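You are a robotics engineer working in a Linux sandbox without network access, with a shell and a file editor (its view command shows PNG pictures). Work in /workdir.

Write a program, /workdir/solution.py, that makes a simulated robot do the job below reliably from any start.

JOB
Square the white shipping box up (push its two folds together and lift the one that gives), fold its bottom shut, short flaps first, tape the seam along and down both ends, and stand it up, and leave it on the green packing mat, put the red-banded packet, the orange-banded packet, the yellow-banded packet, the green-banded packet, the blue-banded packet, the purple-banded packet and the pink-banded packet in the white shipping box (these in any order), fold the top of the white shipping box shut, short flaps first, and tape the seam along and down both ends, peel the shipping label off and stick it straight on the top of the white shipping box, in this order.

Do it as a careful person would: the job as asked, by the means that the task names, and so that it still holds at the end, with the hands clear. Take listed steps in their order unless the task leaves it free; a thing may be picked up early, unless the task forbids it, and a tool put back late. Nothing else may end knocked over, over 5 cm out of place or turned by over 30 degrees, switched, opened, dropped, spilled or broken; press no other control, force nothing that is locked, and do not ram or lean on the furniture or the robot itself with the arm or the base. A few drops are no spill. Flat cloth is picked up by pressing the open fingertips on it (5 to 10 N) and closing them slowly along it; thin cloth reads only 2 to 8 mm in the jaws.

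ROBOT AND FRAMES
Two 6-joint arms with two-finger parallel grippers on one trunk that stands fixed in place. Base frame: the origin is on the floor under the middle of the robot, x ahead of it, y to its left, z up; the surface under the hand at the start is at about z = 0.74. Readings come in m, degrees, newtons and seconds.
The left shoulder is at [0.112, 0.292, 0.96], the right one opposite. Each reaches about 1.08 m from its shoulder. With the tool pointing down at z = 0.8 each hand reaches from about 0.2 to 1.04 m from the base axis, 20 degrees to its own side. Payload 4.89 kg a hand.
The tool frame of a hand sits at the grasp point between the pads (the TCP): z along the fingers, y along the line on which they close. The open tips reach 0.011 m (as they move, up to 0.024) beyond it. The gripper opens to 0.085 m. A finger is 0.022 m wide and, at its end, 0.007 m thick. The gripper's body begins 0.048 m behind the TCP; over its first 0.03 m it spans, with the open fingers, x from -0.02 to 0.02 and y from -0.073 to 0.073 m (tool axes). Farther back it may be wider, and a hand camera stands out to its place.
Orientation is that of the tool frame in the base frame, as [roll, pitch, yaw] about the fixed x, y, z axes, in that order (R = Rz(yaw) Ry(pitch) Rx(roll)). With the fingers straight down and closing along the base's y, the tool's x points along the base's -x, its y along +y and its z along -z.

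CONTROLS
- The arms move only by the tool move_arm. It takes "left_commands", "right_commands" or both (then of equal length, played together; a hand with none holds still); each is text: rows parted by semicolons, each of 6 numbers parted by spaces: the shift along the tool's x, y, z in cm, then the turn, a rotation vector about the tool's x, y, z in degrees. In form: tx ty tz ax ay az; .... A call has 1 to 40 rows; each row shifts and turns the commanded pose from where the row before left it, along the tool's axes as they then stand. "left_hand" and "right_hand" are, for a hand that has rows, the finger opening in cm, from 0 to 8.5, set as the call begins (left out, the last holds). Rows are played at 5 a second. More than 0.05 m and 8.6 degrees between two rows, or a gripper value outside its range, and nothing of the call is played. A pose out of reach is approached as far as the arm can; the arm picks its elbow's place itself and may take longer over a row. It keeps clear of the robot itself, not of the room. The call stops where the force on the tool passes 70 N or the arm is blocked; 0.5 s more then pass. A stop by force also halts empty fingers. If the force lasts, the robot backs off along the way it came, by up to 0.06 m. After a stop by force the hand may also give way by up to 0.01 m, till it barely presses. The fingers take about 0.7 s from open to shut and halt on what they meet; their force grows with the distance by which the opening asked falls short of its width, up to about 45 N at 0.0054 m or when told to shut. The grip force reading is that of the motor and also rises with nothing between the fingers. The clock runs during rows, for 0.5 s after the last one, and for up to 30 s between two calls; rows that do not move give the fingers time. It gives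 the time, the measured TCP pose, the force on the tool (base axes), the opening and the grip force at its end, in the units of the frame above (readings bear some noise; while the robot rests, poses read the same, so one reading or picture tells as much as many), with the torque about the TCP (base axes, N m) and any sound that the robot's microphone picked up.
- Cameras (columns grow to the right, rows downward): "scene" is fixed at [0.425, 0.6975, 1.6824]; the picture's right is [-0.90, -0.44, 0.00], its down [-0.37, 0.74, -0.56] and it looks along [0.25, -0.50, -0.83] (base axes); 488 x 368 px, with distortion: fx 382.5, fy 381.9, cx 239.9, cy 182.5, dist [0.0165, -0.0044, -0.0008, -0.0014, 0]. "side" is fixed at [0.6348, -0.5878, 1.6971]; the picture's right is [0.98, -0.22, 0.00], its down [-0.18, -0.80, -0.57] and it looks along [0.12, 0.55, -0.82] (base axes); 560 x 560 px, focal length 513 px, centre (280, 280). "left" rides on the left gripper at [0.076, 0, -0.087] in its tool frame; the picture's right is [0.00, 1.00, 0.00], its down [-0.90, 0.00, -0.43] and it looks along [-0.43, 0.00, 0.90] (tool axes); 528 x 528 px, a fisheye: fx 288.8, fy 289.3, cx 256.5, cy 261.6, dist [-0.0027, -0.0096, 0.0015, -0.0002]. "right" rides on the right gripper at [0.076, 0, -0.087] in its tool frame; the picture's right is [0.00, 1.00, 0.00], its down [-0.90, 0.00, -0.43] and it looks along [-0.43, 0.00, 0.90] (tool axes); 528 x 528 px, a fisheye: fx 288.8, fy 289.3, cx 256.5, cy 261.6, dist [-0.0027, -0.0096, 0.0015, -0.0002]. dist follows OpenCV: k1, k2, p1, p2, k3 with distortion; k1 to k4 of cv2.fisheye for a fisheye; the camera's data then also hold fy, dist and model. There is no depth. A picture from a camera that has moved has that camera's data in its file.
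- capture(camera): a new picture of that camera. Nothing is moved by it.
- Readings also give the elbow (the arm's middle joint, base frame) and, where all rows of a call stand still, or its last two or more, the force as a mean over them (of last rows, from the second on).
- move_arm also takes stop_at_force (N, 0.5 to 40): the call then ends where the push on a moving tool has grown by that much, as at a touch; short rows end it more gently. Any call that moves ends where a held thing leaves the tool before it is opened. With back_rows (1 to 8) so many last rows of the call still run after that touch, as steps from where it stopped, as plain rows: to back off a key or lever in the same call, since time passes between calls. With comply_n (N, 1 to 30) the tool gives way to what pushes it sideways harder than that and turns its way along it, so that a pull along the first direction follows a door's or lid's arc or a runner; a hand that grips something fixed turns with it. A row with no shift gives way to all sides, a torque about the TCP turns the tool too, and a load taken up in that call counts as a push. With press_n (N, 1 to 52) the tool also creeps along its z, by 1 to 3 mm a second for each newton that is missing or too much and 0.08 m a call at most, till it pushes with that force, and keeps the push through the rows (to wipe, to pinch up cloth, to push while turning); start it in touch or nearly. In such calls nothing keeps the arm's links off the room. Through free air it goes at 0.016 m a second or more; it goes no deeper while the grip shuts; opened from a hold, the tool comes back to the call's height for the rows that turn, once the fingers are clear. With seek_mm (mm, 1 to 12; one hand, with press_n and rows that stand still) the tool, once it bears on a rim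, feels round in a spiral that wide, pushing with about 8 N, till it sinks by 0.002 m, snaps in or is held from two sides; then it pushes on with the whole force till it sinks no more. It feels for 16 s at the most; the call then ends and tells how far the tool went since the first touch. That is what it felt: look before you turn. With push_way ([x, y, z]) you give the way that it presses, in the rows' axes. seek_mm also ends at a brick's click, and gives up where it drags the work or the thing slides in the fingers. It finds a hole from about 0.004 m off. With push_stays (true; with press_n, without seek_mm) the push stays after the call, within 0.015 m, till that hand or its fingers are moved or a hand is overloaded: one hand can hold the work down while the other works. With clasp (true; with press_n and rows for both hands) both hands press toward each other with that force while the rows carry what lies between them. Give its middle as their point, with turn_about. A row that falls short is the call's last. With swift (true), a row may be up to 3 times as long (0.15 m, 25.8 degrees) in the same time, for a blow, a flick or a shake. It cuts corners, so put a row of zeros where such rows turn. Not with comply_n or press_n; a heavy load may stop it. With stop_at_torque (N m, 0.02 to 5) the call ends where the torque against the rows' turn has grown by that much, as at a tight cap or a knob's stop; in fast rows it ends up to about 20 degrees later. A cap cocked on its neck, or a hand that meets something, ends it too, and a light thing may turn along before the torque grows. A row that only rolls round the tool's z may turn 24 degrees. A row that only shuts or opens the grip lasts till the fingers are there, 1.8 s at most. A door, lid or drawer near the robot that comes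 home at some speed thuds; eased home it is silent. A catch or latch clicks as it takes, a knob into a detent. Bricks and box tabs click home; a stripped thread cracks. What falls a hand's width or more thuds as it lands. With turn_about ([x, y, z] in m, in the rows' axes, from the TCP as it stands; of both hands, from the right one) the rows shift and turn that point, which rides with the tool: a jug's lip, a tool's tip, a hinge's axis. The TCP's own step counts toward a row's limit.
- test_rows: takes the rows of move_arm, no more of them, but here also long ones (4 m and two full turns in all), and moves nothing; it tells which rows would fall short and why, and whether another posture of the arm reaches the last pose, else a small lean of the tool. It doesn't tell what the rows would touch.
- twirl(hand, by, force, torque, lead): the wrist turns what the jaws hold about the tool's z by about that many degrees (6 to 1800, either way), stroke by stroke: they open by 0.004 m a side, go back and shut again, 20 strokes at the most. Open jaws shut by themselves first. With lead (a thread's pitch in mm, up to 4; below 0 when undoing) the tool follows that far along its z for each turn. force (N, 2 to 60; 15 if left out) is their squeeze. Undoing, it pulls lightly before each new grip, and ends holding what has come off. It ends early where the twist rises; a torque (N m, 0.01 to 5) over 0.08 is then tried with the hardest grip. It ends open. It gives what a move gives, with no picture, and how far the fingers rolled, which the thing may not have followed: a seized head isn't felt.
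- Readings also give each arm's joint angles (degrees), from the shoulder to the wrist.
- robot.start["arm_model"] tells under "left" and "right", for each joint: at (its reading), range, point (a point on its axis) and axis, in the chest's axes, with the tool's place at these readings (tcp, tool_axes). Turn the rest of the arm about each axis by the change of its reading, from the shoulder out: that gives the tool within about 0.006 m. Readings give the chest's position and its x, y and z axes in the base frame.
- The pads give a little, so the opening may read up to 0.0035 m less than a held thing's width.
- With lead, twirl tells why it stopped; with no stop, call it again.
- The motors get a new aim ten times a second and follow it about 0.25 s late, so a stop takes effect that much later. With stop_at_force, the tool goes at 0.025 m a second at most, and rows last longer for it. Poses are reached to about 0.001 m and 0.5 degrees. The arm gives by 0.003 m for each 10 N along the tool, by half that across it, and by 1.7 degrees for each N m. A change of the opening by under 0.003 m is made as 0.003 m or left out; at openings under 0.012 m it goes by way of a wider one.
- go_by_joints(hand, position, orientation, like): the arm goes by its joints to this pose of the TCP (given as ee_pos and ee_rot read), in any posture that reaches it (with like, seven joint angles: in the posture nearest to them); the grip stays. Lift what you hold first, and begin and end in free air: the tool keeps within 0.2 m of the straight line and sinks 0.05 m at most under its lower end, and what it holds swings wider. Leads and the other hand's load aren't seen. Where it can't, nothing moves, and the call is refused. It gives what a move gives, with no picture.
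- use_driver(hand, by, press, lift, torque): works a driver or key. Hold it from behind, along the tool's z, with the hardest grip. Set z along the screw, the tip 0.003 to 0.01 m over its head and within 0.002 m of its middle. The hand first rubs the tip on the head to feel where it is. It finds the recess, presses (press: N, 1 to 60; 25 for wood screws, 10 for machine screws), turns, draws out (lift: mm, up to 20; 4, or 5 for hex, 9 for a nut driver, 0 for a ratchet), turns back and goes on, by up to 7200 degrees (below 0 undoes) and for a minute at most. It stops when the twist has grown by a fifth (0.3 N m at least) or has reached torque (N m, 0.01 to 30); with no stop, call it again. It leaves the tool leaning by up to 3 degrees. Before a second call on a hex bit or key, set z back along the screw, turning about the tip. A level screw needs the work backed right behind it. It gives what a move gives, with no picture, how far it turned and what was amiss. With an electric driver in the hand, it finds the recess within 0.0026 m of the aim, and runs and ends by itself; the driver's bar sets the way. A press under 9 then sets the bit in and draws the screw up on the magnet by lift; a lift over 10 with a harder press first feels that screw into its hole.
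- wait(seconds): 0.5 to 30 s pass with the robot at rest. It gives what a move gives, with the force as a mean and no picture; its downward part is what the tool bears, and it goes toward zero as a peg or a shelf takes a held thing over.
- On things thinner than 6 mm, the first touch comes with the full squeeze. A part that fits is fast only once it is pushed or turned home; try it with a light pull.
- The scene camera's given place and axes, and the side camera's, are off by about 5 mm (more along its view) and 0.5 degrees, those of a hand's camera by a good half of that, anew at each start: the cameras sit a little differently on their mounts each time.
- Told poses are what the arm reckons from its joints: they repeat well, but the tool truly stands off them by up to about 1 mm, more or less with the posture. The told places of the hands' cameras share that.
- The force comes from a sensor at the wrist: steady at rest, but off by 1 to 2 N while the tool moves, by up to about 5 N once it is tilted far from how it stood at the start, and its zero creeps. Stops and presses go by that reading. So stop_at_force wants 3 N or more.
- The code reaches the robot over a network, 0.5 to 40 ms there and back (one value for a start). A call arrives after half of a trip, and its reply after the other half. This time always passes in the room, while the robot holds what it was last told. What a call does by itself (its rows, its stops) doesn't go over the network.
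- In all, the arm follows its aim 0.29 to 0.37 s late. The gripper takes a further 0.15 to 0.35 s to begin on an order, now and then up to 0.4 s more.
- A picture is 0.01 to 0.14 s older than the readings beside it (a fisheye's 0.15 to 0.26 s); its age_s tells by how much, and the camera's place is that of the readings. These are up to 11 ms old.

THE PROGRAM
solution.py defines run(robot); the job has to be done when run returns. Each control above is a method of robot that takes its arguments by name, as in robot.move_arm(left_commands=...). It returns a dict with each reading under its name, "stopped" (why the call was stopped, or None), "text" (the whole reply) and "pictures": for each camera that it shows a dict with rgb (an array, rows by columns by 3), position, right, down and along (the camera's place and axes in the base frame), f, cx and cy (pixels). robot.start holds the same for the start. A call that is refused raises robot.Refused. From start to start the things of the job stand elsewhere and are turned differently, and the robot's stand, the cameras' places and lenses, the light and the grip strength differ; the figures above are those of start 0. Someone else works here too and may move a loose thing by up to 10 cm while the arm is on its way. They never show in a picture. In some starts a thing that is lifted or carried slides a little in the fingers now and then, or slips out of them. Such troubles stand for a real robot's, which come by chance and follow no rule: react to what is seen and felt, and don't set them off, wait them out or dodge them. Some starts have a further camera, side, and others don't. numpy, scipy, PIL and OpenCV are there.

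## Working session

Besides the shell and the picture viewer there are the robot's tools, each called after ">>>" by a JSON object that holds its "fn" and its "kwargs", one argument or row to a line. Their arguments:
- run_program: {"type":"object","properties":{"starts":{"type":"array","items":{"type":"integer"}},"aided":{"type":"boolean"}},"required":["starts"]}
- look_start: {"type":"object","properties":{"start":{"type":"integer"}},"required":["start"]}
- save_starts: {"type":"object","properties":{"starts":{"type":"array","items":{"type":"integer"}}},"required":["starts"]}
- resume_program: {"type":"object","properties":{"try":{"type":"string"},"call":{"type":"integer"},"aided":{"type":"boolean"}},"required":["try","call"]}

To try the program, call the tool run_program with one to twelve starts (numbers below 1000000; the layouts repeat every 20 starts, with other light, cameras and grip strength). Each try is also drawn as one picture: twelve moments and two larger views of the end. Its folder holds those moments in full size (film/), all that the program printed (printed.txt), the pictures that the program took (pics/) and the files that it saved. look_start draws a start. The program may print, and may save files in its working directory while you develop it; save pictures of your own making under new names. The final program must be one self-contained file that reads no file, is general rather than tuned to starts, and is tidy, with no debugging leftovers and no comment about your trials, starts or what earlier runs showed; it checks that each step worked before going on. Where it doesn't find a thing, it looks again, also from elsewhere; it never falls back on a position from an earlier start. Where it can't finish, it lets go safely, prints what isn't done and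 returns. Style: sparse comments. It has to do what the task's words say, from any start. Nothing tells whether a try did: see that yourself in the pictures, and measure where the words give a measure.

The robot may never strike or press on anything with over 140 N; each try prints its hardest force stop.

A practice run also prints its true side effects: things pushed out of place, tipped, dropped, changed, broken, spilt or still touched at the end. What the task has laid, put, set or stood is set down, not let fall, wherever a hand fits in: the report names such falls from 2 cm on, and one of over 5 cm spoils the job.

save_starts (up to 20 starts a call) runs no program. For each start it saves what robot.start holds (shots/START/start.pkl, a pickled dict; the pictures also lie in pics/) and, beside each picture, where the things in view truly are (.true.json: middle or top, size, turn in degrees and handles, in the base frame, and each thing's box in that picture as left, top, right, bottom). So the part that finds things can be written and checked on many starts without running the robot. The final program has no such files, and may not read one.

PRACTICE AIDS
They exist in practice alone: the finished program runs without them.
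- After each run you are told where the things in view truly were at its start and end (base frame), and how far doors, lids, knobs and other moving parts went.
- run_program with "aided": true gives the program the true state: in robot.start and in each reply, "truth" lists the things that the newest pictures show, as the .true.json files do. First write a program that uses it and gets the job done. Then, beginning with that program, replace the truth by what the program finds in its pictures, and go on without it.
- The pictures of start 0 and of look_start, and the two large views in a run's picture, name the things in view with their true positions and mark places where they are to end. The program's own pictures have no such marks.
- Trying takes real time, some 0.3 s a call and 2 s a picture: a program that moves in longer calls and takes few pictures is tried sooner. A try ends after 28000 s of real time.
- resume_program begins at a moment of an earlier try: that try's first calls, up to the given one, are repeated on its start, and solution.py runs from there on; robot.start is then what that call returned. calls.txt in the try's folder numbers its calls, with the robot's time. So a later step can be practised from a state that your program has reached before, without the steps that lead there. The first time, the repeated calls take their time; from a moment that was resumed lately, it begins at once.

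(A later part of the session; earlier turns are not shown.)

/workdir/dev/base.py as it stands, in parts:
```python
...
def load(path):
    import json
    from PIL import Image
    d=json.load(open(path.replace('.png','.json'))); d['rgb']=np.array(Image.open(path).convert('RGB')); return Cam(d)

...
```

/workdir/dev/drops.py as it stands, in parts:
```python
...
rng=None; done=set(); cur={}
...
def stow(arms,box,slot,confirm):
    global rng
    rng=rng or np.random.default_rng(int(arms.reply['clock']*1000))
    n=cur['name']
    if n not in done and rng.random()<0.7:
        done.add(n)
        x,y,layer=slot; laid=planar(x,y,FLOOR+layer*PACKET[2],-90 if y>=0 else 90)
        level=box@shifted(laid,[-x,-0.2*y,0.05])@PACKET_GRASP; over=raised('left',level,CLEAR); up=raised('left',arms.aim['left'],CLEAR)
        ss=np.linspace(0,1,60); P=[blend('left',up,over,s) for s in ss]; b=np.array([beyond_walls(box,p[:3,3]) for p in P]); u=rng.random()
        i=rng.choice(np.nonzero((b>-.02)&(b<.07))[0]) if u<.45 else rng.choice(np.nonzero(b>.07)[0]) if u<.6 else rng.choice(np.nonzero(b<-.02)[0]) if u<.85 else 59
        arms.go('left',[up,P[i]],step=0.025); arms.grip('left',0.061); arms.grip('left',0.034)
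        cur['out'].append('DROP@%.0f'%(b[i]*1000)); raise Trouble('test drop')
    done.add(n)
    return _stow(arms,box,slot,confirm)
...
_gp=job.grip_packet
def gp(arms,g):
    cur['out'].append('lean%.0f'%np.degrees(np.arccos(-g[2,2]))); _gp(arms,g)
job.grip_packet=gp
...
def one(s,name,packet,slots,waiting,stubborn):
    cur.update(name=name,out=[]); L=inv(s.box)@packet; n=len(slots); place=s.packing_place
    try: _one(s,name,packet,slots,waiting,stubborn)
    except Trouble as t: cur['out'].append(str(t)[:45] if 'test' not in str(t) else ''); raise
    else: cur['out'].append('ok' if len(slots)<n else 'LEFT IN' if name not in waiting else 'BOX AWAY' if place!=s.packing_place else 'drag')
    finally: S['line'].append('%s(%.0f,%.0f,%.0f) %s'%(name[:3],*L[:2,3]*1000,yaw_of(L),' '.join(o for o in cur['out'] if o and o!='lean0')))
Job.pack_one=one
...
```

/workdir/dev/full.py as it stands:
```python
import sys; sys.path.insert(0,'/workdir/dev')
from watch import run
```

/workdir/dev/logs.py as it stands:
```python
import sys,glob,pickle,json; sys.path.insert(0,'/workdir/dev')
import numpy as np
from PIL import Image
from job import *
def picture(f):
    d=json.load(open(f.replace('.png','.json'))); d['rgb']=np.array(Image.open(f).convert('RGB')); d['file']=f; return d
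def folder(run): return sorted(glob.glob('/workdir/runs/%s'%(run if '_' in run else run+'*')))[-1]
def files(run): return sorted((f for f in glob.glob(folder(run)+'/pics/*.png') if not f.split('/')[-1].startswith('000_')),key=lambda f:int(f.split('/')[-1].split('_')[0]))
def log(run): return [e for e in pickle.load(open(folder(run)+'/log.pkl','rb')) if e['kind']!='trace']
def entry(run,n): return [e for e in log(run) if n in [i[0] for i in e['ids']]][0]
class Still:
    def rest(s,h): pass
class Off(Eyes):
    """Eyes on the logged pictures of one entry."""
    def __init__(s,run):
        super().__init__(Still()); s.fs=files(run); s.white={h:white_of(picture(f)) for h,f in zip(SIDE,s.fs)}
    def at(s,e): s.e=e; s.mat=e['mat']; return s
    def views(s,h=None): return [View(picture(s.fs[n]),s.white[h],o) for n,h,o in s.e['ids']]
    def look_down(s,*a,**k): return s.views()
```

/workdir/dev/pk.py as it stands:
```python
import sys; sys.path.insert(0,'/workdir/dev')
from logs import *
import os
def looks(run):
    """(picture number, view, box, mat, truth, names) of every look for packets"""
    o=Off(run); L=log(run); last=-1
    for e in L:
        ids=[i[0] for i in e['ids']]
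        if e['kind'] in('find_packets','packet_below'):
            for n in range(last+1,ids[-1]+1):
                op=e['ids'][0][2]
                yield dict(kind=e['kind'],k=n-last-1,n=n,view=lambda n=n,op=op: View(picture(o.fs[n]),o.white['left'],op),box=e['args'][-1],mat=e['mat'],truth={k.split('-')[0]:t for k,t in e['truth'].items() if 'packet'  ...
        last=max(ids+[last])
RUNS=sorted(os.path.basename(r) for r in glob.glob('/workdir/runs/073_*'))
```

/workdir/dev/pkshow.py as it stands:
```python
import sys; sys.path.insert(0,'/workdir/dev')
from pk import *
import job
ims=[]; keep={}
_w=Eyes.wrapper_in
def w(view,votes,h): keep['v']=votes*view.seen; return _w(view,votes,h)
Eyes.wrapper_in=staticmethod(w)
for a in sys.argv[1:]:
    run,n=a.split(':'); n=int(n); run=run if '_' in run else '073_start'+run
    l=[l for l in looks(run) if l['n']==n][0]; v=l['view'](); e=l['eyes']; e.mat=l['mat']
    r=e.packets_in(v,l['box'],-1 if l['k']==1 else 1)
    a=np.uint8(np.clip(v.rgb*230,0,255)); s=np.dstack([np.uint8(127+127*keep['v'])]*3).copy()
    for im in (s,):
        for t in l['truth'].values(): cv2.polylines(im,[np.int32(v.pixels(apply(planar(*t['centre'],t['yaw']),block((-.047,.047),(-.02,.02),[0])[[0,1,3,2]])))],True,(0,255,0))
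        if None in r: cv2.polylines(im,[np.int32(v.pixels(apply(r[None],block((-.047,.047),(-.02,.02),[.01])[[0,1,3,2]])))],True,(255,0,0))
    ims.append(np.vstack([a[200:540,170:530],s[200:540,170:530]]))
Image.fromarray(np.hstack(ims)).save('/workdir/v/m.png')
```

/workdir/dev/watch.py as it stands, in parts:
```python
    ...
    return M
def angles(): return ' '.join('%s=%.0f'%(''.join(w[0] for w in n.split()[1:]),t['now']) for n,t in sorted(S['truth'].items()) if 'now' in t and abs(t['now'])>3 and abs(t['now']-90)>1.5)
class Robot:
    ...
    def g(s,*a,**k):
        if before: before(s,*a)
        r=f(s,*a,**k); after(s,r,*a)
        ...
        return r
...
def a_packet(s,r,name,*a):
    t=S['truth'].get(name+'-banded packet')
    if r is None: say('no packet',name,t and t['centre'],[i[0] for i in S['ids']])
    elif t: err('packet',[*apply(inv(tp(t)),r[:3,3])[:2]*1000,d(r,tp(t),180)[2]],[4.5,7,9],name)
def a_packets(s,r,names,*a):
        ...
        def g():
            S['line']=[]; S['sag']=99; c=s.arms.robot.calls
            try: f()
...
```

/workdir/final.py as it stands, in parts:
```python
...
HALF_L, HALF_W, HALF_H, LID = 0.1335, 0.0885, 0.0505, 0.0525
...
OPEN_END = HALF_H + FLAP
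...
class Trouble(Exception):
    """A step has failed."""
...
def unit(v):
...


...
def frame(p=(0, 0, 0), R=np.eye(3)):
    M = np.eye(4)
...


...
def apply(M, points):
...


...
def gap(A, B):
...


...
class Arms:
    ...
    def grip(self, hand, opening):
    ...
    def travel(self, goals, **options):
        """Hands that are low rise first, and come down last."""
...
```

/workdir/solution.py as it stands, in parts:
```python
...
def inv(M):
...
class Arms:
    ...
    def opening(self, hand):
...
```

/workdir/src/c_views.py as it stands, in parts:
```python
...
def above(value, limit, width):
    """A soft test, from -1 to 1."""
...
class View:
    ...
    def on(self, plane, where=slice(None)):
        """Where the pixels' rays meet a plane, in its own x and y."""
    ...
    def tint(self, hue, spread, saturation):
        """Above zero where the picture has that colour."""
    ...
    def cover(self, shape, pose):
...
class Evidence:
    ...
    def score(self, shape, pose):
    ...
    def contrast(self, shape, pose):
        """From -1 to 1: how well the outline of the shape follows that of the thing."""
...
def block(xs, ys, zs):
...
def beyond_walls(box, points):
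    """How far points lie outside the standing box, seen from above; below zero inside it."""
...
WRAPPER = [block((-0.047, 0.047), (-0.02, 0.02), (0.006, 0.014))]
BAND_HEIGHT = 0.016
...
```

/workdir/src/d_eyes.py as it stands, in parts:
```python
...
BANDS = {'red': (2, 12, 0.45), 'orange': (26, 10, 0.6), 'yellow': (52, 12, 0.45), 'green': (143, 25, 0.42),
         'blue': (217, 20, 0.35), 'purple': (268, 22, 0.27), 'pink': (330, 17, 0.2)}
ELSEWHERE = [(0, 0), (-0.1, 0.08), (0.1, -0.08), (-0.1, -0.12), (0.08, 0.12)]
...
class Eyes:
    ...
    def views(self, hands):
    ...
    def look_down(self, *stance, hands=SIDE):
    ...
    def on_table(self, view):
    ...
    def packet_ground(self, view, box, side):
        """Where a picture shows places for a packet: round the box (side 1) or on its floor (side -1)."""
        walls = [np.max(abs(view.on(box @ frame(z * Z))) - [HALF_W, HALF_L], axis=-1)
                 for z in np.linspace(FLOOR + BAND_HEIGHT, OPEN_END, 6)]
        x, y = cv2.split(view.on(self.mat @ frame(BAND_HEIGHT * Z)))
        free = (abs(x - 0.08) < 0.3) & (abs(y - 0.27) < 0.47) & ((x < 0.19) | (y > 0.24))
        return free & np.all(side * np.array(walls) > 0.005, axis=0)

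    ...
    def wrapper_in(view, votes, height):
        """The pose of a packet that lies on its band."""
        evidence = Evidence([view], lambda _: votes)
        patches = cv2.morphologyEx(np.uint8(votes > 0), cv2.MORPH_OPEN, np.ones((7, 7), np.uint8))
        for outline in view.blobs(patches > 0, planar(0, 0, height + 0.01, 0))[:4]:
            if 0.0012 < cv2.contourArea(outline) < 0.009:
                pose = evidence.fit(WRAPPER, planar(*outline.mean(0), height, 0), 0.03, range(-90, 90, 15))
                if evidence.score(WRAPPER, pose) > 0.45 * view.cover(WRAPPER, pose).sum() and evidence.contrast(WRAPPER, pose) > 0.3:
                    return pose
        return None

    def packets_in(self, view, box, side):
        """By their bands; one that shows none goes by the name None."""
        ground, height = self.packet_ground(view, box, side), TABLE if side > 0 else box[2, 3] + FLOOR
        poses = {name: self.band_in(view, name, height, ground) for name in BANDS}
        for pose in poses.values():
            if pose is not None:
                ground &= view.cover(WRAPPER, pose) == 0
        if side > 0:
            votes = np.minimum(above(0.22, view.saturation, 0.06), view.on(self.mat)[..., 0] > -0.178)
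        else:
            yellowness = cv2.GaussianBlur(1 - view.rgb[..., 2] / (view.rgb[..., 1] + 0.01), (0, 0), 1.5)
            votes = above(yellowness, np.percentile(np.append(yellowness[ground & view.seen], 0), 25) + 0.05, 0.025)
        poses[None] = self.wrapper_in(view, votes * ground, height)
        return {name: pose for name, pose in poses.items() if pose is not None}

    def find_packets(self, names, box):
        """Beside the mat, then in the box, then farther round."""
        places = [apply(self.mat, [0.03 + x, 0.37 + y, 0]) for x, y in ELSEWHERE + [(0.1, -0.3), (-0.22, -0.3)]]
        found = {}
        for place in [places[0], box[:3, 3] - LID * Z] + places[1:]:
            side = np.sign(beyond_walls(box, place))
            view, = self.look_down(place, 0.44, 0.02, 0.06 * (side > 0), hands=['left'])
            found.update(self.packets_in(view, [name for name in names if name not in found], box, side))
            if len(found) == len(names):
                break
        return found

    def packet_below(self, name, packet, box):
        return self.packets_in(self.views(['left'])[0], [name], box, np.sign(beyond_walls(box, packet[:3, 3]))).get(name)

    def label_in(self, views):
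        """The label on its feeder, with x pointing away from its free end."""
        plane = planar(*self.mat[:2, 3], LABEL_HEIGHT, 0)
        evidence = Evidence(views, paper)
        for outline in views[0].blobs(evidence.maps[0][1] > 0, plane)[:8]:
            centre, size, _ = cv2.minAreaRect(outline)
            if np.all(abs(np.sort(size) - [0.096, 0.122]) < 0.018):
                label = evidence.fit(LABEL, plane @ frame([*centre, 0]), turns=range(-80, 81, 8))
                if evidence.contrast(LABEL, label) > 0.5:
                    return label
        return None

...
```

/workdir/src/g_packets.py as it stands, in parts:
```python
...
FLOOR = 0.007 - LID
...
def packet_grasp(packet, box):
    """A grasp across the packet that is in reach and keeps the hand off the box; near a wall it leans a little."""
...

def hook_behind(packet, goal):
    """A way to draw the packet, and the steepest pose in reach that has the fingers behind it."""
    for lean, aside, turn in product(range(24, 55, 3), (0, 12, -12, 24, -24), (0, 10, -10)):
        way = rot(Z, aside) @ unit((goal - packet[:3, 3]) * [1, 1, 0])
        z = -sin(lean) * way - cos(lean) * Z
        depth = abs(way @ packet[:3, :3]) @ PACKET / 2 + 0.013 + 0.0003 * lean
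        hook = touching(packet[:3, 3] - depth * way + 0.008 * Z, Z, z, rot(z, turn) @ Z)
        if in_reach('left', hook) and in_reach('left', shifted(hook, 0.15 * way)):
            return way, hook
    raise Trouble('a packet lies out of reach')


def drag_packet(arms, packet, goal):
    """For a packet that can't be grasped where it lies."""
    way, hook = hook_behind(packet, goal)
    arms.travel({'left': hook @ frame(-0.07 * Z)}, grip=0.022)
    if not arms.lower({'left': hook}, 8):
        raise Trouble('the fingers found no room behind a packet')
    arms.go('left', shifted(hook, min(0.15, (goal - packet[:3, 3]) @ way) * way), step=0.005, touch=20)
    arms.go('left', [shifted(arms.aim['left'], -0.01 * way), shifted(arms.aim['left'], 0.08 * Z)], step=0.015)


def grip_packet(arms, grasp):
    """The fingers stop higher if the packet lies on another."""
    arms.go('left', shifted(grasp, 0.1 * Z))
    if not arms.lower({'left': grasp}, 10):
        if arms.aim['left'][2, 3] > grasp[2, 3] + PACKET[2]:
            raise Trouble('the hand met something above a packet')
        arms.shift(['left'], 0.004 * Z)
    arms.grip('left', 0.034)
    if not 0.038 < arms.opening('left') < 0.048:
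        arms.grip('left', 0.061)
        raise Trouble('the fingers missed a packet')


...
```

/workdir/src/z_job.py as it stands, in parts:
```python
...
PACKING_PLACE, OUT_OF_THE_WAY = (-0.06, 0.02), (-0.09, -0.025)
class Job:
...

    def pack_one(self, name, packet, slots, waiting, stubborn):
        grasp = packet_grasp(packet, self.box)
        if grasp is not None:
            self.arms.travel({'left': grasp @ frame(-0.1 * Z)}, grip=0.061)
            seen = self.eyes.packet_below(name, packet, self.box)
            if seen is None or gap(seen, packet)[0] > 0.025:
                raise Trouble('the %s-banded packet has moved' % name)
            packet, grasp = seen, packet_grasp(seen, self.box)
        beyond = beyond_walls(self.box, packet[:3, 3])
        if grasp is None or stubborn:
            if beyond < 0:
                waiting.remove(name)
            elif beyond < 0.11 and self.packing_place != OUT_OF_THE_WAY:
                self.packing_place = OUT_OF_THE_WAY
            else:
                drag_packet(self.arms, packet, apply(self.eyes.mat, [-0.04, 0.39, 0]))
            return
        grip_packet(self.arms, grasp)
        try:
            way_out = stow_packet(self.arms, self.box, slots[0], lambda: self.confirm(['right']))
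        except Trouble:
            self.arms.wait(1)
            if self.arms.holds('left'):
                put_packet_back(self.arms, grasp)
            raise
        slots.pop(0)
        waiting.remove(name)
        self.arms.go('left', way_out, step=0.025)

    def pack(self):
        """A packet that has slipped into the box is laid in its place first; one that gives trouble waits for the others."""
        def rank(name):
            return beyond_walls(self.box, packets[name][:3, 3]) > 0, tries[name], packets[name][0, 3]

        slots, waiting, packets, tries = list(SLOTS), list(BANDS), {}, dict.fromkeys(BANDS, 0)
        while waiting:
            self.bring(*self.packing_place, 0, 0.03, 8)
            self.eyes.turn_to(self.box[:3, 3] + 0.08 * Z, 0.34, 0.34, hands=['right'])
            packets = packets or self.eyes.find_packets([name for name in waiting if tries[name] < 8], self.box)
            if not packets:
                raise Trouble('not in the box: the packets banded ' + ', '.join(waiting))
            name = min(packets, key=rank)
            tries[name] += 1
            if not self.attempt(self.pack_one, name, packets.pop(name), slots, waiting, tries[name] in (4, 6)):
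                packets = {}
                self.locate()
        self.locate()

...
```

View /workdir/v/m.png

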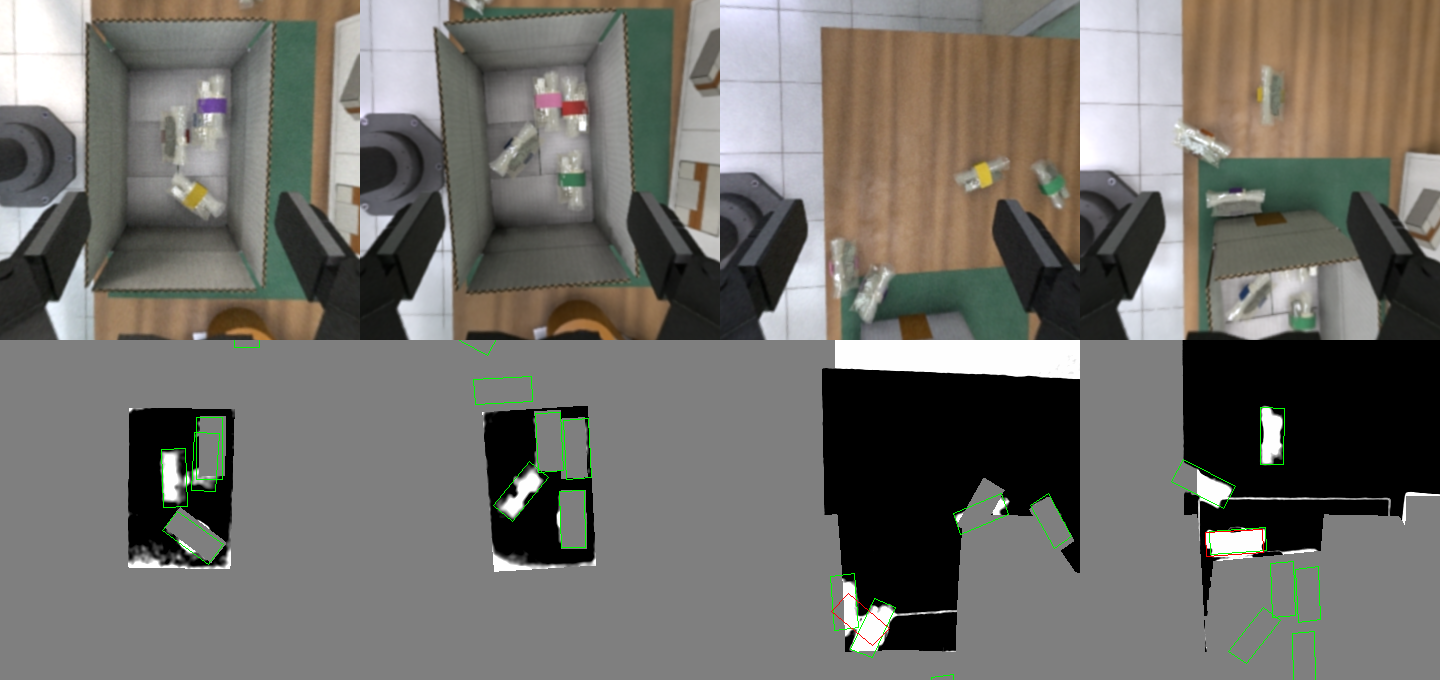

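```bash
cd /workdir && python3 - <<'E'
p='src/d_eyes.py'; s=open(p).read()
s=s.replace("((x < 0.19) | (y > 0.24))","(y > np.interp(x, [0.19, 0.2, 0.3], [-0.2, 0.22, 0.26]))")
s=s.replace("""            votes = np.minimum(above(0.22, view.saturation, 0.06), view.on(self.mat)[..., 0] > -0.178)
""","""            beside_leaflet = np.all(abs(view.on(self.mat) - [0.1, 0.465]) < [0.27, 0.155], axis=-1)
            votes = np.minimum(above(0.22, view.saturation, 0.06), self.on_table(view) | beside_leaflet)
""")
s=s.replace("25) + 0.05, 0.025)","25) + 0.038, 0.02)")
s=s.replace("> 0.45 * view.cover(WRAPPER","> 0.35 * view.cover(WRAPPER")
open(p,'w').write(s)
E
python3 dev/pktest.py 2>&1 | grep -v -E "FALSE 30[678]|pink pink" | tail -60; python3 - <<'E'
import glob,json,numpy as np
P=[]
for f in glob.glob('/workdir/shots/*/pics/000_scene.true.json')+glob.glob('/workdir/shots/*/pics/000_side.true.json'):
    T=json.load(open(f)); T=T if isinstance(T,list) else T.get('things',T)
    m=[t for t in T if 'mat' in t['name']]
    if not m: continue
    m=np.array(m[0].get('centre',m[0].get('top')))
    P+=[np.array(t['centre'])-m for t in T if 'packet' in t['name'] and 'centre' in t and 'goal' not in t['name']]
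P=np.array(P); print(len(P),P.min(0),P.max(0), P[P[:,0]>.17][:,1].min())
E
```

```text
545 looks, time [0.49 0.85]
FALSE 300 92 find 1 None red 20 [-36.  43.]
FALSE 303 56 find 1 None red 407 [-93. -93.]
FALSE 303 64 find 1 None blue 195 [-96. -92.]
FALSE 303 75 find 1 None yellow 110 [-90. -92.]
FALSE 303 88 find 1 None purple 113 [-82. -97.]
FALSE 303 101 find 1 None green 96 [-83. -94.]
FALSE 303 112 find 1 None green 102 [-84. -97.]
FALSE 303 123 find 1 None green 100 [-81. -97.]
FALSE 303 135 find 1 None green 104 [-94. -92.]
FALSE 303 145 find 1 None orange 63 [-68. -93.]
FALSE 313 119 find 0 yellow yellow 177 [-36. 164.]
FALSE 318 58 find 1 None orange 382 [-103. -101.]
FALSE 318 64 find 1 None orange 361 [-101.  -97.]
FALSE 318 75 find 1 None purple 283 [ -93. -120.]
FALSE 319 146 find 3 None orange 24 [-57. 356.]
FALSE 319 166 find 3 None orange 20 [-100.  367.]
1 182 [[2.9, 1.4, 2.1], [8.4, 5.0, 6.7], [16.2, 13.6, 86.2]]
-1 17 [[2.8, 3.8, 1.2], [5.2, 6.0, 8.4], [8.0, 10.5, 9.2]]
300 red [0, 0] 160 {1}
300 orange [-50, 250] 160 {2, 3, 4}
300 pink [-50, 350] 160 {0}
300 green [100, 300] 160 {3, 5, 6}
303 red [0, 250] 160 {0, 2, 3, 4, 7}
303 red [0, 300] 160 {0, 2, 3, 4, 7}
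306 orange [-100, 150] 160 {4, 6}
306 green [0, 200] 160 {0}
307 red [-50, 200] 160 {2, 4, 6, 7}
307 purple [0, 250] 160 {0, 2, 3}
307 red [-100, 200] 160 {4, 7}
307 purple [-50, 250] 160 {7}
307 pink [50, 300] 160 {0, 4}
307 pink [0, 300] 160 {0, 2, 4}
307 orange [100, 150] 172 {0, 6}
308 pink [-100, 250] 160 {2, 3, 4, 6, 7}
308 purple [-50, 200] 169 NEVER
313 blue [50, 0] 118 {1}
313 blue [50, 0] 110 {1}
313 pink [350, 450] 160 {'b4'}
313 blue [50, 0] 90 NEVER
313 pink [300, 550] 160 NEVER
313 pink [250, 550] 160 NEVER
318 orange [-100, 250] 160 {4, 6, 7}
318 purple [-50, 150] 160 {4, 7}
318 blue [0, 0] 171 {1}
318 blue [-50, 0] 177 NEVER
318 yellow [0, 350] 160 {0, 3, 6}
318 blue [-50, 0] 160 {1}
319 orange [0, 350] 160 {0, 3}
319 purple [100, 150] 160 {0, 3, 4, 6}
319 green [200, 250] 160 NEVER
319 green [150, 300] 160 {4, 5, 6}
319 green [150, 300] 179 {4, 5, 6, 7}
319 pink [-50, 0] 160 {1}
319 orange [-50, 350] 160 NEVER
319 green [0, 300] 160 {2, 4, 7}
319 green [-50, 300] 160 {2, 4, 7}
280 [-0.175  0.247  0.01 ] [0.242 0.543 0.01 ] 0.247
```

```bash
cd /workdir && cat > /tmp/q.py <<'E'
import sys; sys.path.insert(0,'/workdir/dev')
from pk import *
R=pickle.load(open('/tmp/pk.pkl','rb'))
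cache={}
for r in R:
    if r['side']<0 and None in r['r']:
        run='073_start'+r['run']; L=cache.setdefault(run,list(looks(run))); v=[l for l in L if l['n']==r['n']][0]['view']()
        p=r['r'][None]; m,t=min(r['truth'].items(),key=lambda kt:np.linalg.norm(kt[1]['centre'][:2]-p[:2,3])); d=np.linalg.norm(t['centre'][:2]-p[:2,3])
        c=v.cover(WRAPPER,p); cd=cv2.dilate(c,np.ones((9,9),np.uint8))>0
        lv=np.log(v.value+.01); tex=abs(cv2.GaussianBlur(lv,(0,0),1)-cv2.GaussianBlur(lv,(0,0),3))
        mid=v.cover([block((-.015,.015),(-.03,.03),(0,.02))],p)>0
        print(r['run'],r['n'],m,round(d*1000),'tex %.3f'%tex[c>0].mean(),{n:int((v.tint(*BANDS[n])[mid]>0).sum()) for n in BANDS if (v.tint(*BANDS[n])[mid]>0).any()})
E
python3 /tmp/q.py; python3 dev/pkshow.py 303:56 318:58 313:119 313:141
```

```text
300 68 red 3 tex 0.046 {'red': 11}
300 79 red 4 tex 0.046 {'red': 7}
300 92 red 20 tex 0.050 {'red': 10}
300 103 red 3 tex 0.051 {'red': 8}
300 114 red 4 tex 0.050 {'red': 6}
303 56 red 407 tex 0.028 {}
303 64 blue 195 tex 0.031 {}
303 75 yellow 110 tex 0.030 {}
303 88 purple 113 tex 0.030 {}
303 101 green 96 tex 0.026 {}
303 112 green 102 tex 0.029 {}
303 123 green 100 tex 0.030 {}
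303 135 green 104 tex 0.029 {}
303 145 orange 63 tex 0.052 {}
306 82 purple 54 tex 0.029 {}
306 92 red 74 tex 0.030 {}
306 102 purple 67 tex 0.033 {}
313 85 blue 10 tex 0.045 {'blue': 26}
313 98 blue 6 tex 0.058 {'blue': 10}
313 109 blue 7 tex 0.055 {'blue': 15}
313 120 blue 7 tex 0.055 {'blue': 11}
318 58 orange 382 tex 0.030 {}
318 64 orange 361 tex 0.029 {}
318 75 purple 283 tex 0.032 {}
318 86 blue 3 tex 0.044 {}
318 97 blue 8 tex 0.051 {}
318 104 blue 6 tex 0.030 {'blue': 54}
318 132 blue 3 tex 0.057 {}
318 139 blue 8 tex 0.031 {'blue': 13}
318 142 blue 1 tex 0.059 {}
319 113 pink 5 tex 0.052 {'pink': 29}
319 144 pink 6 tex 0.051 {'pink': 33}
319 164 pink 6 tex 0.051 {'pink': 34}
```

View /workdir/v/m.png

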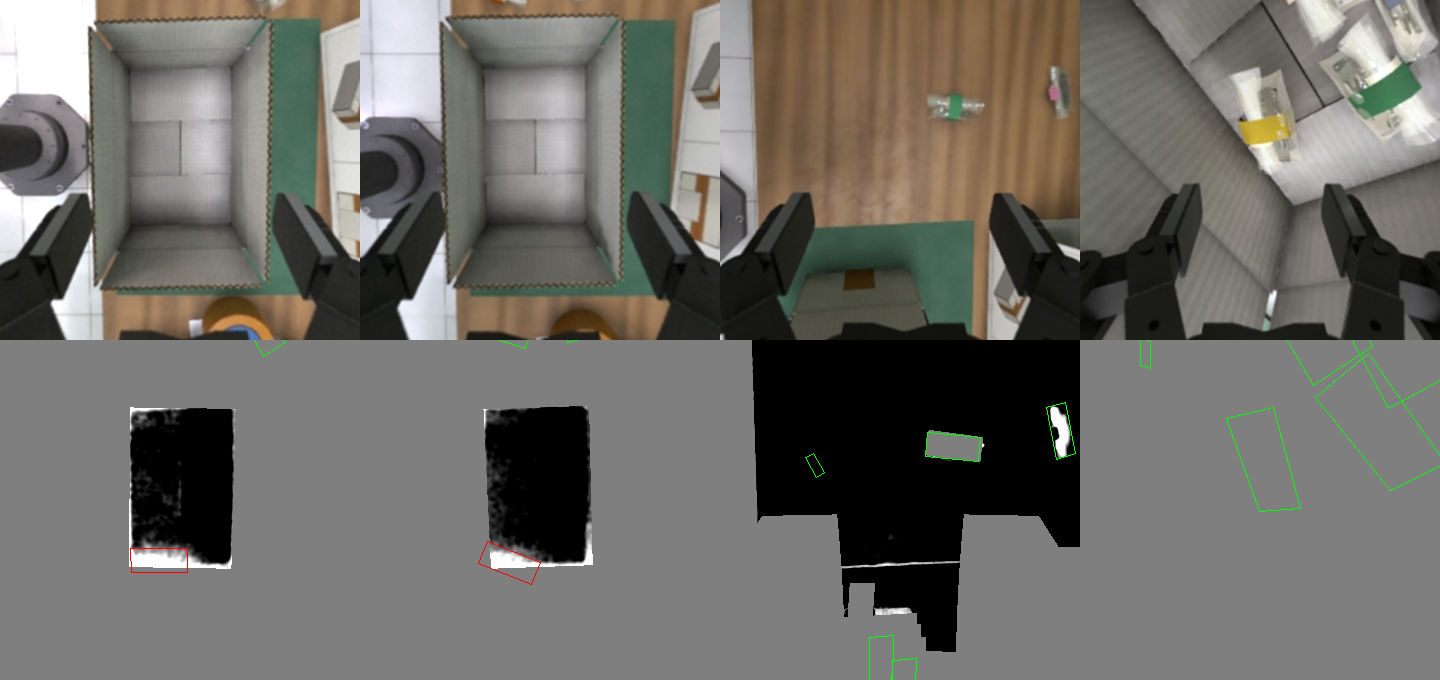

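```bash
cd /workdir && python3 - <<'E'
p='src/d_eyes.py'; s=open(p).read()
s=s.replace("for z in np.linspace(FLOOR + BAND_HEIGHT, OPEN_END, 6)]","for z in np.linspace(FLOOR, OPEN_END, 8)]")
s=s.replace("np.array(walls) > 0.005","np.array(walls) > 0.013")
open(p,'w').write(s)
E
python3 dev/pktest.py 2>&1 | grep -E "FALSE .* (find 1|pack)|NEVER|^-?1 |looks|yellow yellow|orange orange"; python3 /tmp/q.py | awk '$4>15'
```

```text
545 looks, time [0.55 1.07]
FALSE 300 92 find 1 None red 20 [-36.  44.]
FALSE 306 92 pack 0 None purple 64 [-51. 119.]
FALSE 306 102 pack 0 None purple 64 [-95. 128.]
FALSE 306 127 pack 0 orange orange 22 [-146.  199.]
FALSE 307 150 pack 0 None red 27 [-103.  234.]
FALSE 308 55 pack 0 None yellow 22 [142. 252.]
1 177 [[2.9, 1.6, 2.0], [8.3, 4.9, 6.6], [16.2, 13.6, 86.2]]
-1 15 [[3.5, 2.6, 0.8], [7.2, 4.7, 1.9], [9.3, 5.3, 2.0]]
308 purple [-50, 200] 169 NEVER
313 blue [50, 0] 118 NEVER
313 blue [50, 0] 110 NEVER
313 blue [50, 0] 90 NEVER
313 pink [300, 550] 160 NEVER
313 pink [250, 550] 160 NEVER
319 green [200, 250] 160 NEVER
319 orange [-50, 350] 160 NEVER
300 92 red 20 tex 0.051 {'red': 10}
306 92 purple 64 tex 0.037 {}
306 102 purple 64 tex 0.032 {}
```

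```bash
cd /workdir && python3 - <<'E'
p='src/d_eyes.py'; s=open(p).read()
a=s.index("    def find_packets"); b=s.index("    def label_in")
new='''    def find_packets(self, names, box):
        """Beside the mat, farther round, and in the box. If a band shows nowhere, an overturned packet stands for it."""
        places = [apply(self.mat, [0.03 + x, 0.37 + y, 0]) for x, y in ELSEWHERE + [(0.1, -0.3), (-0.22, -0.3)]]
        found, overturned = {}, []
        for place, side in [(place, 1) for place in places] + [(box[:3, 3] - LID * Z, -1)]:
            view, = self.look_down(place, 0.44, 0.02, 0.06 * (side > 0), hands=['left'])
            found = {**self.packets_in(view, box, side), **found}
            overturned += [found.pop(None)] if None in found else []
            missing = [name for name in names if name not in found]
            if not missing:
                break
        overturned = [pose for pose in overturned if all(gap(pose, other)[0] > 0.035 for other in found.values())]
        found.update(zip(missing, overturned[:1]))
        return {name: found[name] for name in names if name in found}

    def packet_below(self, name, packet, box):
        seen = self.packets_in(self.views(['left'])[0], box, np.sign(beyond_walls(box, packet[:3, 3])))
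        return seen.get(name, seen.get(None))

'''
s=s[:a]+new+s[b:]
s=s.replace("""                if evidence.score(WRAPPER, pose) > 0.35 * view.cover(WRAPPER, pose).sum() and evidence.contrast(WRAPPER, pose) > 0.3:
""","""                covered = view.cover(WRAPPER, pose) > 0
                if view.seen[covered].all() and votes[covered].mean() > 0.35 and evidence.contrast(WRAPPER, pose) > 0.3:
""")
open(p,'w').write(s)

p='src/z_job.py'; s=open(p).read()
a=s.index("    def pack_one"); b=s.index("        grip_packet(self.arms, grasp)")
new='''    def reach_for_packet(self, name, packet):
        """Hover over the packet and return its pose as seen from there."""
        for _ in range(3):
            grasp = packet_grasp(packet, self.box)
            if grasp is None:
                return packet
            self.arms.travel({'left': grasp @ frame(-0.1 * Z)}, grip=0.061)
            expected, packet = packet, self.eyes.packet_below(name, packet, self.box)
            if packet is None:
                break
            if gap(packet, expected)[0] < 0.025:
                return packet
        raise Trouble('the %s-banded packet has moved' % name)

    def pack_one(self, name, packet, slots, waiting, stubborn):
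        packet = self.reach_for_packet(name, packet)
        grasp, beyond = packet_grasp(packet, self.box), beyond_walls(self.box, packet[:3, 3])
        if grasp is None or stubborn:
            way = apply(self.eyes.mat, [-0.04, 0.39, 0]) - packet[:3, 3]
            if beyond < 0:
                waiting.remove(name)
            elif beyond < 0.11 and self.packing_place != OUT_OF_THE_WAY:
                self.packing_place = OUT_OF_THE_WAY
            elif grasp is None:
                drag_packet(self.arms, packet, way)
            else:
                drag_packet(self.arms, packet, 0.09 * np.sign((way + 0.1 * X) @ packet[:3, 0]) * packet[:3, 0])
            return
'''
s=s[:a]+new+s[b:]
s=s.replace("tries[name] in (4, 6)","tries[name] in (4, 6)")
open(p,'w').write(s)

p='src/g_packets.py'; s=open(p).read()
s=s.replace("def hook_behind(packet, goal):","def hook_behind(packet, by):").replace("unit((goal - packet[:3, 3]) * [1, 1, 0])","unit(by)")
s=s.replace("def drag_packet(arms, packet, goal):","def drag_packet(arms, packet, by):").replace("hook_behind(packet, goal)","hook_behind(packet, by)").replace("(goal - packet[:3, 3]) @ way","by @ way")
s=s.replace("arms.grip('left', 0.034)\n    if not 0.038 <","arms.grip('left', 0.031)\n    if not 0.035 <")
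open(p,'w').write(s)
E
python3 dev/pktest.py 2>&1 | grep -E "FALSE .* (find 1|pack)|NEVER|^-?1 |looks|yellow yellow|orange orange"; sed -n 50,110p src/e_box.py; cat dev/job.py
```

```text
545 looks, time [0.54 1.08]
FALSE 300 92 find 1 None red 20 [-36.  44.]
FALSE 306 102 pack 0 None purple 64 [-95. 128.]
FALSE 306 127 pack 0 orange orange 22 [-146.  199.]
1 153 [[2.9, 1.9, 2.0], [6.4, 4.9, 6.7], [13.1, 13.6, 86.2]]
-1 14 [[3.3, 2.4, 0.6], [7.5, 4.2, 1.9], [9.3, 4.9, 2.0]]
306 green [0, 200] 160 NEVER
308 purple [-50, 200] 169 NEVER
313 blue [50, 0] 118 NEVER
313 blue [50, 0] 110 NEVER
313 blue [50, 0] 90 NEVER
313 pink [300, 550] 160 NEVER
313 pink [250, 550] 160 NEVER
319 green [200, 250] 160 NEVER
319 orange [-50, 350] 160 NEVER
    arms.lower({'right': shifted(arms.aim['right'], -0.09 * Z)}, 5, step=0.004)
    arms.wait(8)
    arms.go('right', raised('right', arms.aim['right'], TABLE + 0.225), step=0.006)
    arms.shift(['right'], [0, -0.1, 0.08])


def carry(arms, box, goal, confirm, rolling=None):
    """Clasp the box by its ends and take it to goal; given its shape, also roll it over, away from the robot.
    Once it stands on its bottom it stays on the mat and is slid."""
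    lift = 0.008 if box[2, 3] > TABLE + LID + 0.01 else 0
    lean, camera_side = (47, 1) if rolling else (36, -1)

    def clasp(hand, out):
        ahead, inward = rot(Y, pitch) @ X, -SIDE[hand] * Y
        z, face = cos(lean) * ahead + sin(lean) * inward, cos(lean) * inward - sin(lean) * ahead
        return fingertips(-inward * (HALF_L + out) - 0.027 * ahead - 0.011 * face, z, camera_side * face, 0.05)

    def let_go(across):
        if lift:
            arms.shift(SIDE, -0.014 * Z, step=0.002, touch=3)
        arms.move({hand: shifted(arms.aim[hand], side * 0.025 * across + 0.003 * Z) for hand, side in SIDE.items()}, step=0.01)
        arms.move({hand: within_reach(hand, shifted(arms.aim[hand], side * 0.04 * across + 0.15 * Z))
                   for hand, side in SIDE.items()})

    # Steeper hands reach a box that stands more askew.
    for pitch in (45,) if rolling else (45, 55, 65, 75, 45):
        grasps = [(hand, M @ clasp(hand, 0.03)) for hand in SIDE for M in (box, goal)]
        if all(in_reach(hand, P) and abs(roll_of(hand, P)) < 168 for hand, P in grasps):
            break
    arms.travel({hand: within_reach(hand, shifted(box @ clasp(hand, 0.045), 0.13 * Z)) for hand in SIDE},
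                grip=0.05)
    confirm()
    arms.descend({hand: box @ clasp(hand, 0.02) for hand in SIDE})
    idle = {hand: arms.force(hand) for hand in SIDE}
    arms.move({hand: box @ clasp(hand, -0.005) for hand in SIDE}, step=0.008, still=3)
    squeeze = np.mean([side * (arms.force(hand) - idle[hand]) @ box[:3, 1] for hand, side in SIDE.items()])
    if squeeze < 6:
        arms.move({hand: box @ clasp(hand, 0.04) for hand in SIDE})
        raise Trouble('the hands did not find the ends of the box')

    path = []
    for s in np.linspace(0, 1, 16):
        R = rot(Z, yaw_of(box) + s * (yaw_of(goal) - yaw_of(box))) @ rot(Y, 90 * s if rolling else 0)
        p = box[:3, 3] + s * (goal[:3, 3] - box[:3, 3])
        if rolling:
            p[2] = TABLE - np.min(np.vstack(rolling) @ R[2])
        path.append(frame(p + lift * Z, R))
    arms.move({hand: [M @ clasp(hand, -0.005) for M in path] for hand in SIDE}, step=0.02, turn=6.1, still=2)
    let_go(goal[:3, 1])


def fold_short_flaps(arms, box, bend, confirm):
    """Both at once, so that their pushes cancel; bent far in and held, they stay about level."""
    def at(hand, angle, out=0.002):
        outward = SIDE[hand] * Y
        along, normal = cos(angle) * Z - sin(angle) * outward, cos(angle) * outward + sin(angle) * Z
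        lean = np.interp(angle, [0, 90, 130, 165], [35, 30, 22, 9])
        point = 0.1317 * outward + 0.047 * Z + 0.068 * along
        return box @ touching(point, normal, -sin(lean) * outward - cos(lean) * Z, outward, out)

    arms.travel({hand: shifted(at(hand, 0, 0.04), 0.07 * Z) for hand in SIDE}, grip=0)
import glob
import numpy as np
np.set_printoptions(precision=4,suppress=True,linewidth=200)
def trace(*a): print(*[np.round(v,4) if isinstance(v,(np.ndarray,float)) else v for v in a])
for _f in sorted(glob.glob('/workdir/src/*.py')): exec(compile(open(_f).read(),_f,'exec'))
def things(arms): return {t['name'].replace('white shipping ',''):t for t in arms.reply.get('truth',[])}
def tell(arms,tag=''):
    th=things(arms)
    o=' '.join('%s=%.0f'%(''.join(w[0] for w in n.split()[1:]).upper()+('k' if 'back' in n else ''),t['now']) for n,t in sorted(th.items()) if 'now' in t and abs(t['now'])>0.6)
    for k in('box','box inside'):
        if k in th: o+=' %s %s %s'%(k,th[k].get('centre',th[k].get('top')),th[k]['yaw'])
    print('%s t=%.0f'%(tag,arms.reply['clock']),o)
def snap(arms,c='side'):
    r=arms.robot.capture(camera=c); arms.reply=dict(arms.reply,truth=r.get('truth',[])); return r

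def true_mat(arms): return things(arms)['green packing mat']['top'][:2]
def true_flat(arms):
    t=things(arms)['box']; M=planar(*t['centre'][:2],TABLE,t['yaw']+90); return M@frame([0,-0.085,0])
def true_box(arms,z):
    t=things(arms)['box inside']; return planar(*t['top'][:2],z,wrap(t['yaw']+90,180))
def true_gun(t): return planar(*t['centre'][:2],TABLE+GUN_HEIGHT,t['yaw'])@frame([-0.091,-0.0185,0])
```

```bash
cd /workdir && sed -i 's/view.seen\[covered\].all() and/view.seen[covered].mean() > 0.85 and/' src/d_eyes.py && python3 - <<'E'
p='dev/drops.py'; s=open(p).read()
s=s.replace("if n not in done and rng.random()<0.7:","if n not in done and cur.get('drops',0)<3 and (inv(box)@arms.aim['left'])[0,3]>-0.03 and rng.random()<0.55:\n        cur['drops']=cur.get('drops',0)+1")
s=s.replace("cur['out'].append('lean%.0f'%np.degrees(np.arccos(-g[2,2]))); _gp(arms,g)",
"""cur['out'].append('lean%.0f'%np.degrees(np.arccos(-g[2,2]))); t=S['truth'].get(cur['name']+'-banded packet')
    try: _gp(arms,g)
    finally:
        if t and t['tilt']>10: cur['out'].append('tilt%d w%.0f'%(t['tilt'],1000*arms.opening('left')))
        if arms.aim['left'][2,3]-g[2,3]>.002: cur['out'].append('high%.0f'%(1000*(arms.aim['left'][2,3]-g[2,3])))""")
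s=s.replace("finally: S['line'].append('%s(%.0f","finally: cur['out']==['lean0','ok'] and name not in cur.setdefault('again',set()) or cur.setdefault('again',set()).add(name) or S['line'].append('%s(%.0f")
open(p,'w').write(s)
p='dev/watch.py'; s=open(p).read()
s=s.replace("abs(t['now']-90)>1.5","abs(t['now']-90)>4.5")
s=s.replace("[4.5,7,9],name)","[8,7,9],name)")
open(p,'w').write(s)
E
cat dev/full.py; sed 's/from watch import run/from drops import run/' dev/full.py > solution.py; cat solution.py; python3 -c "
import sys; sys.path.insert(0,'dev'); import drops"
```

```text
import sys; sys.path.insert(0,'/workdir/dev')
from watch import run
import sys; sys.path.insert(0,'/workdir/dev')
from drops import run
```

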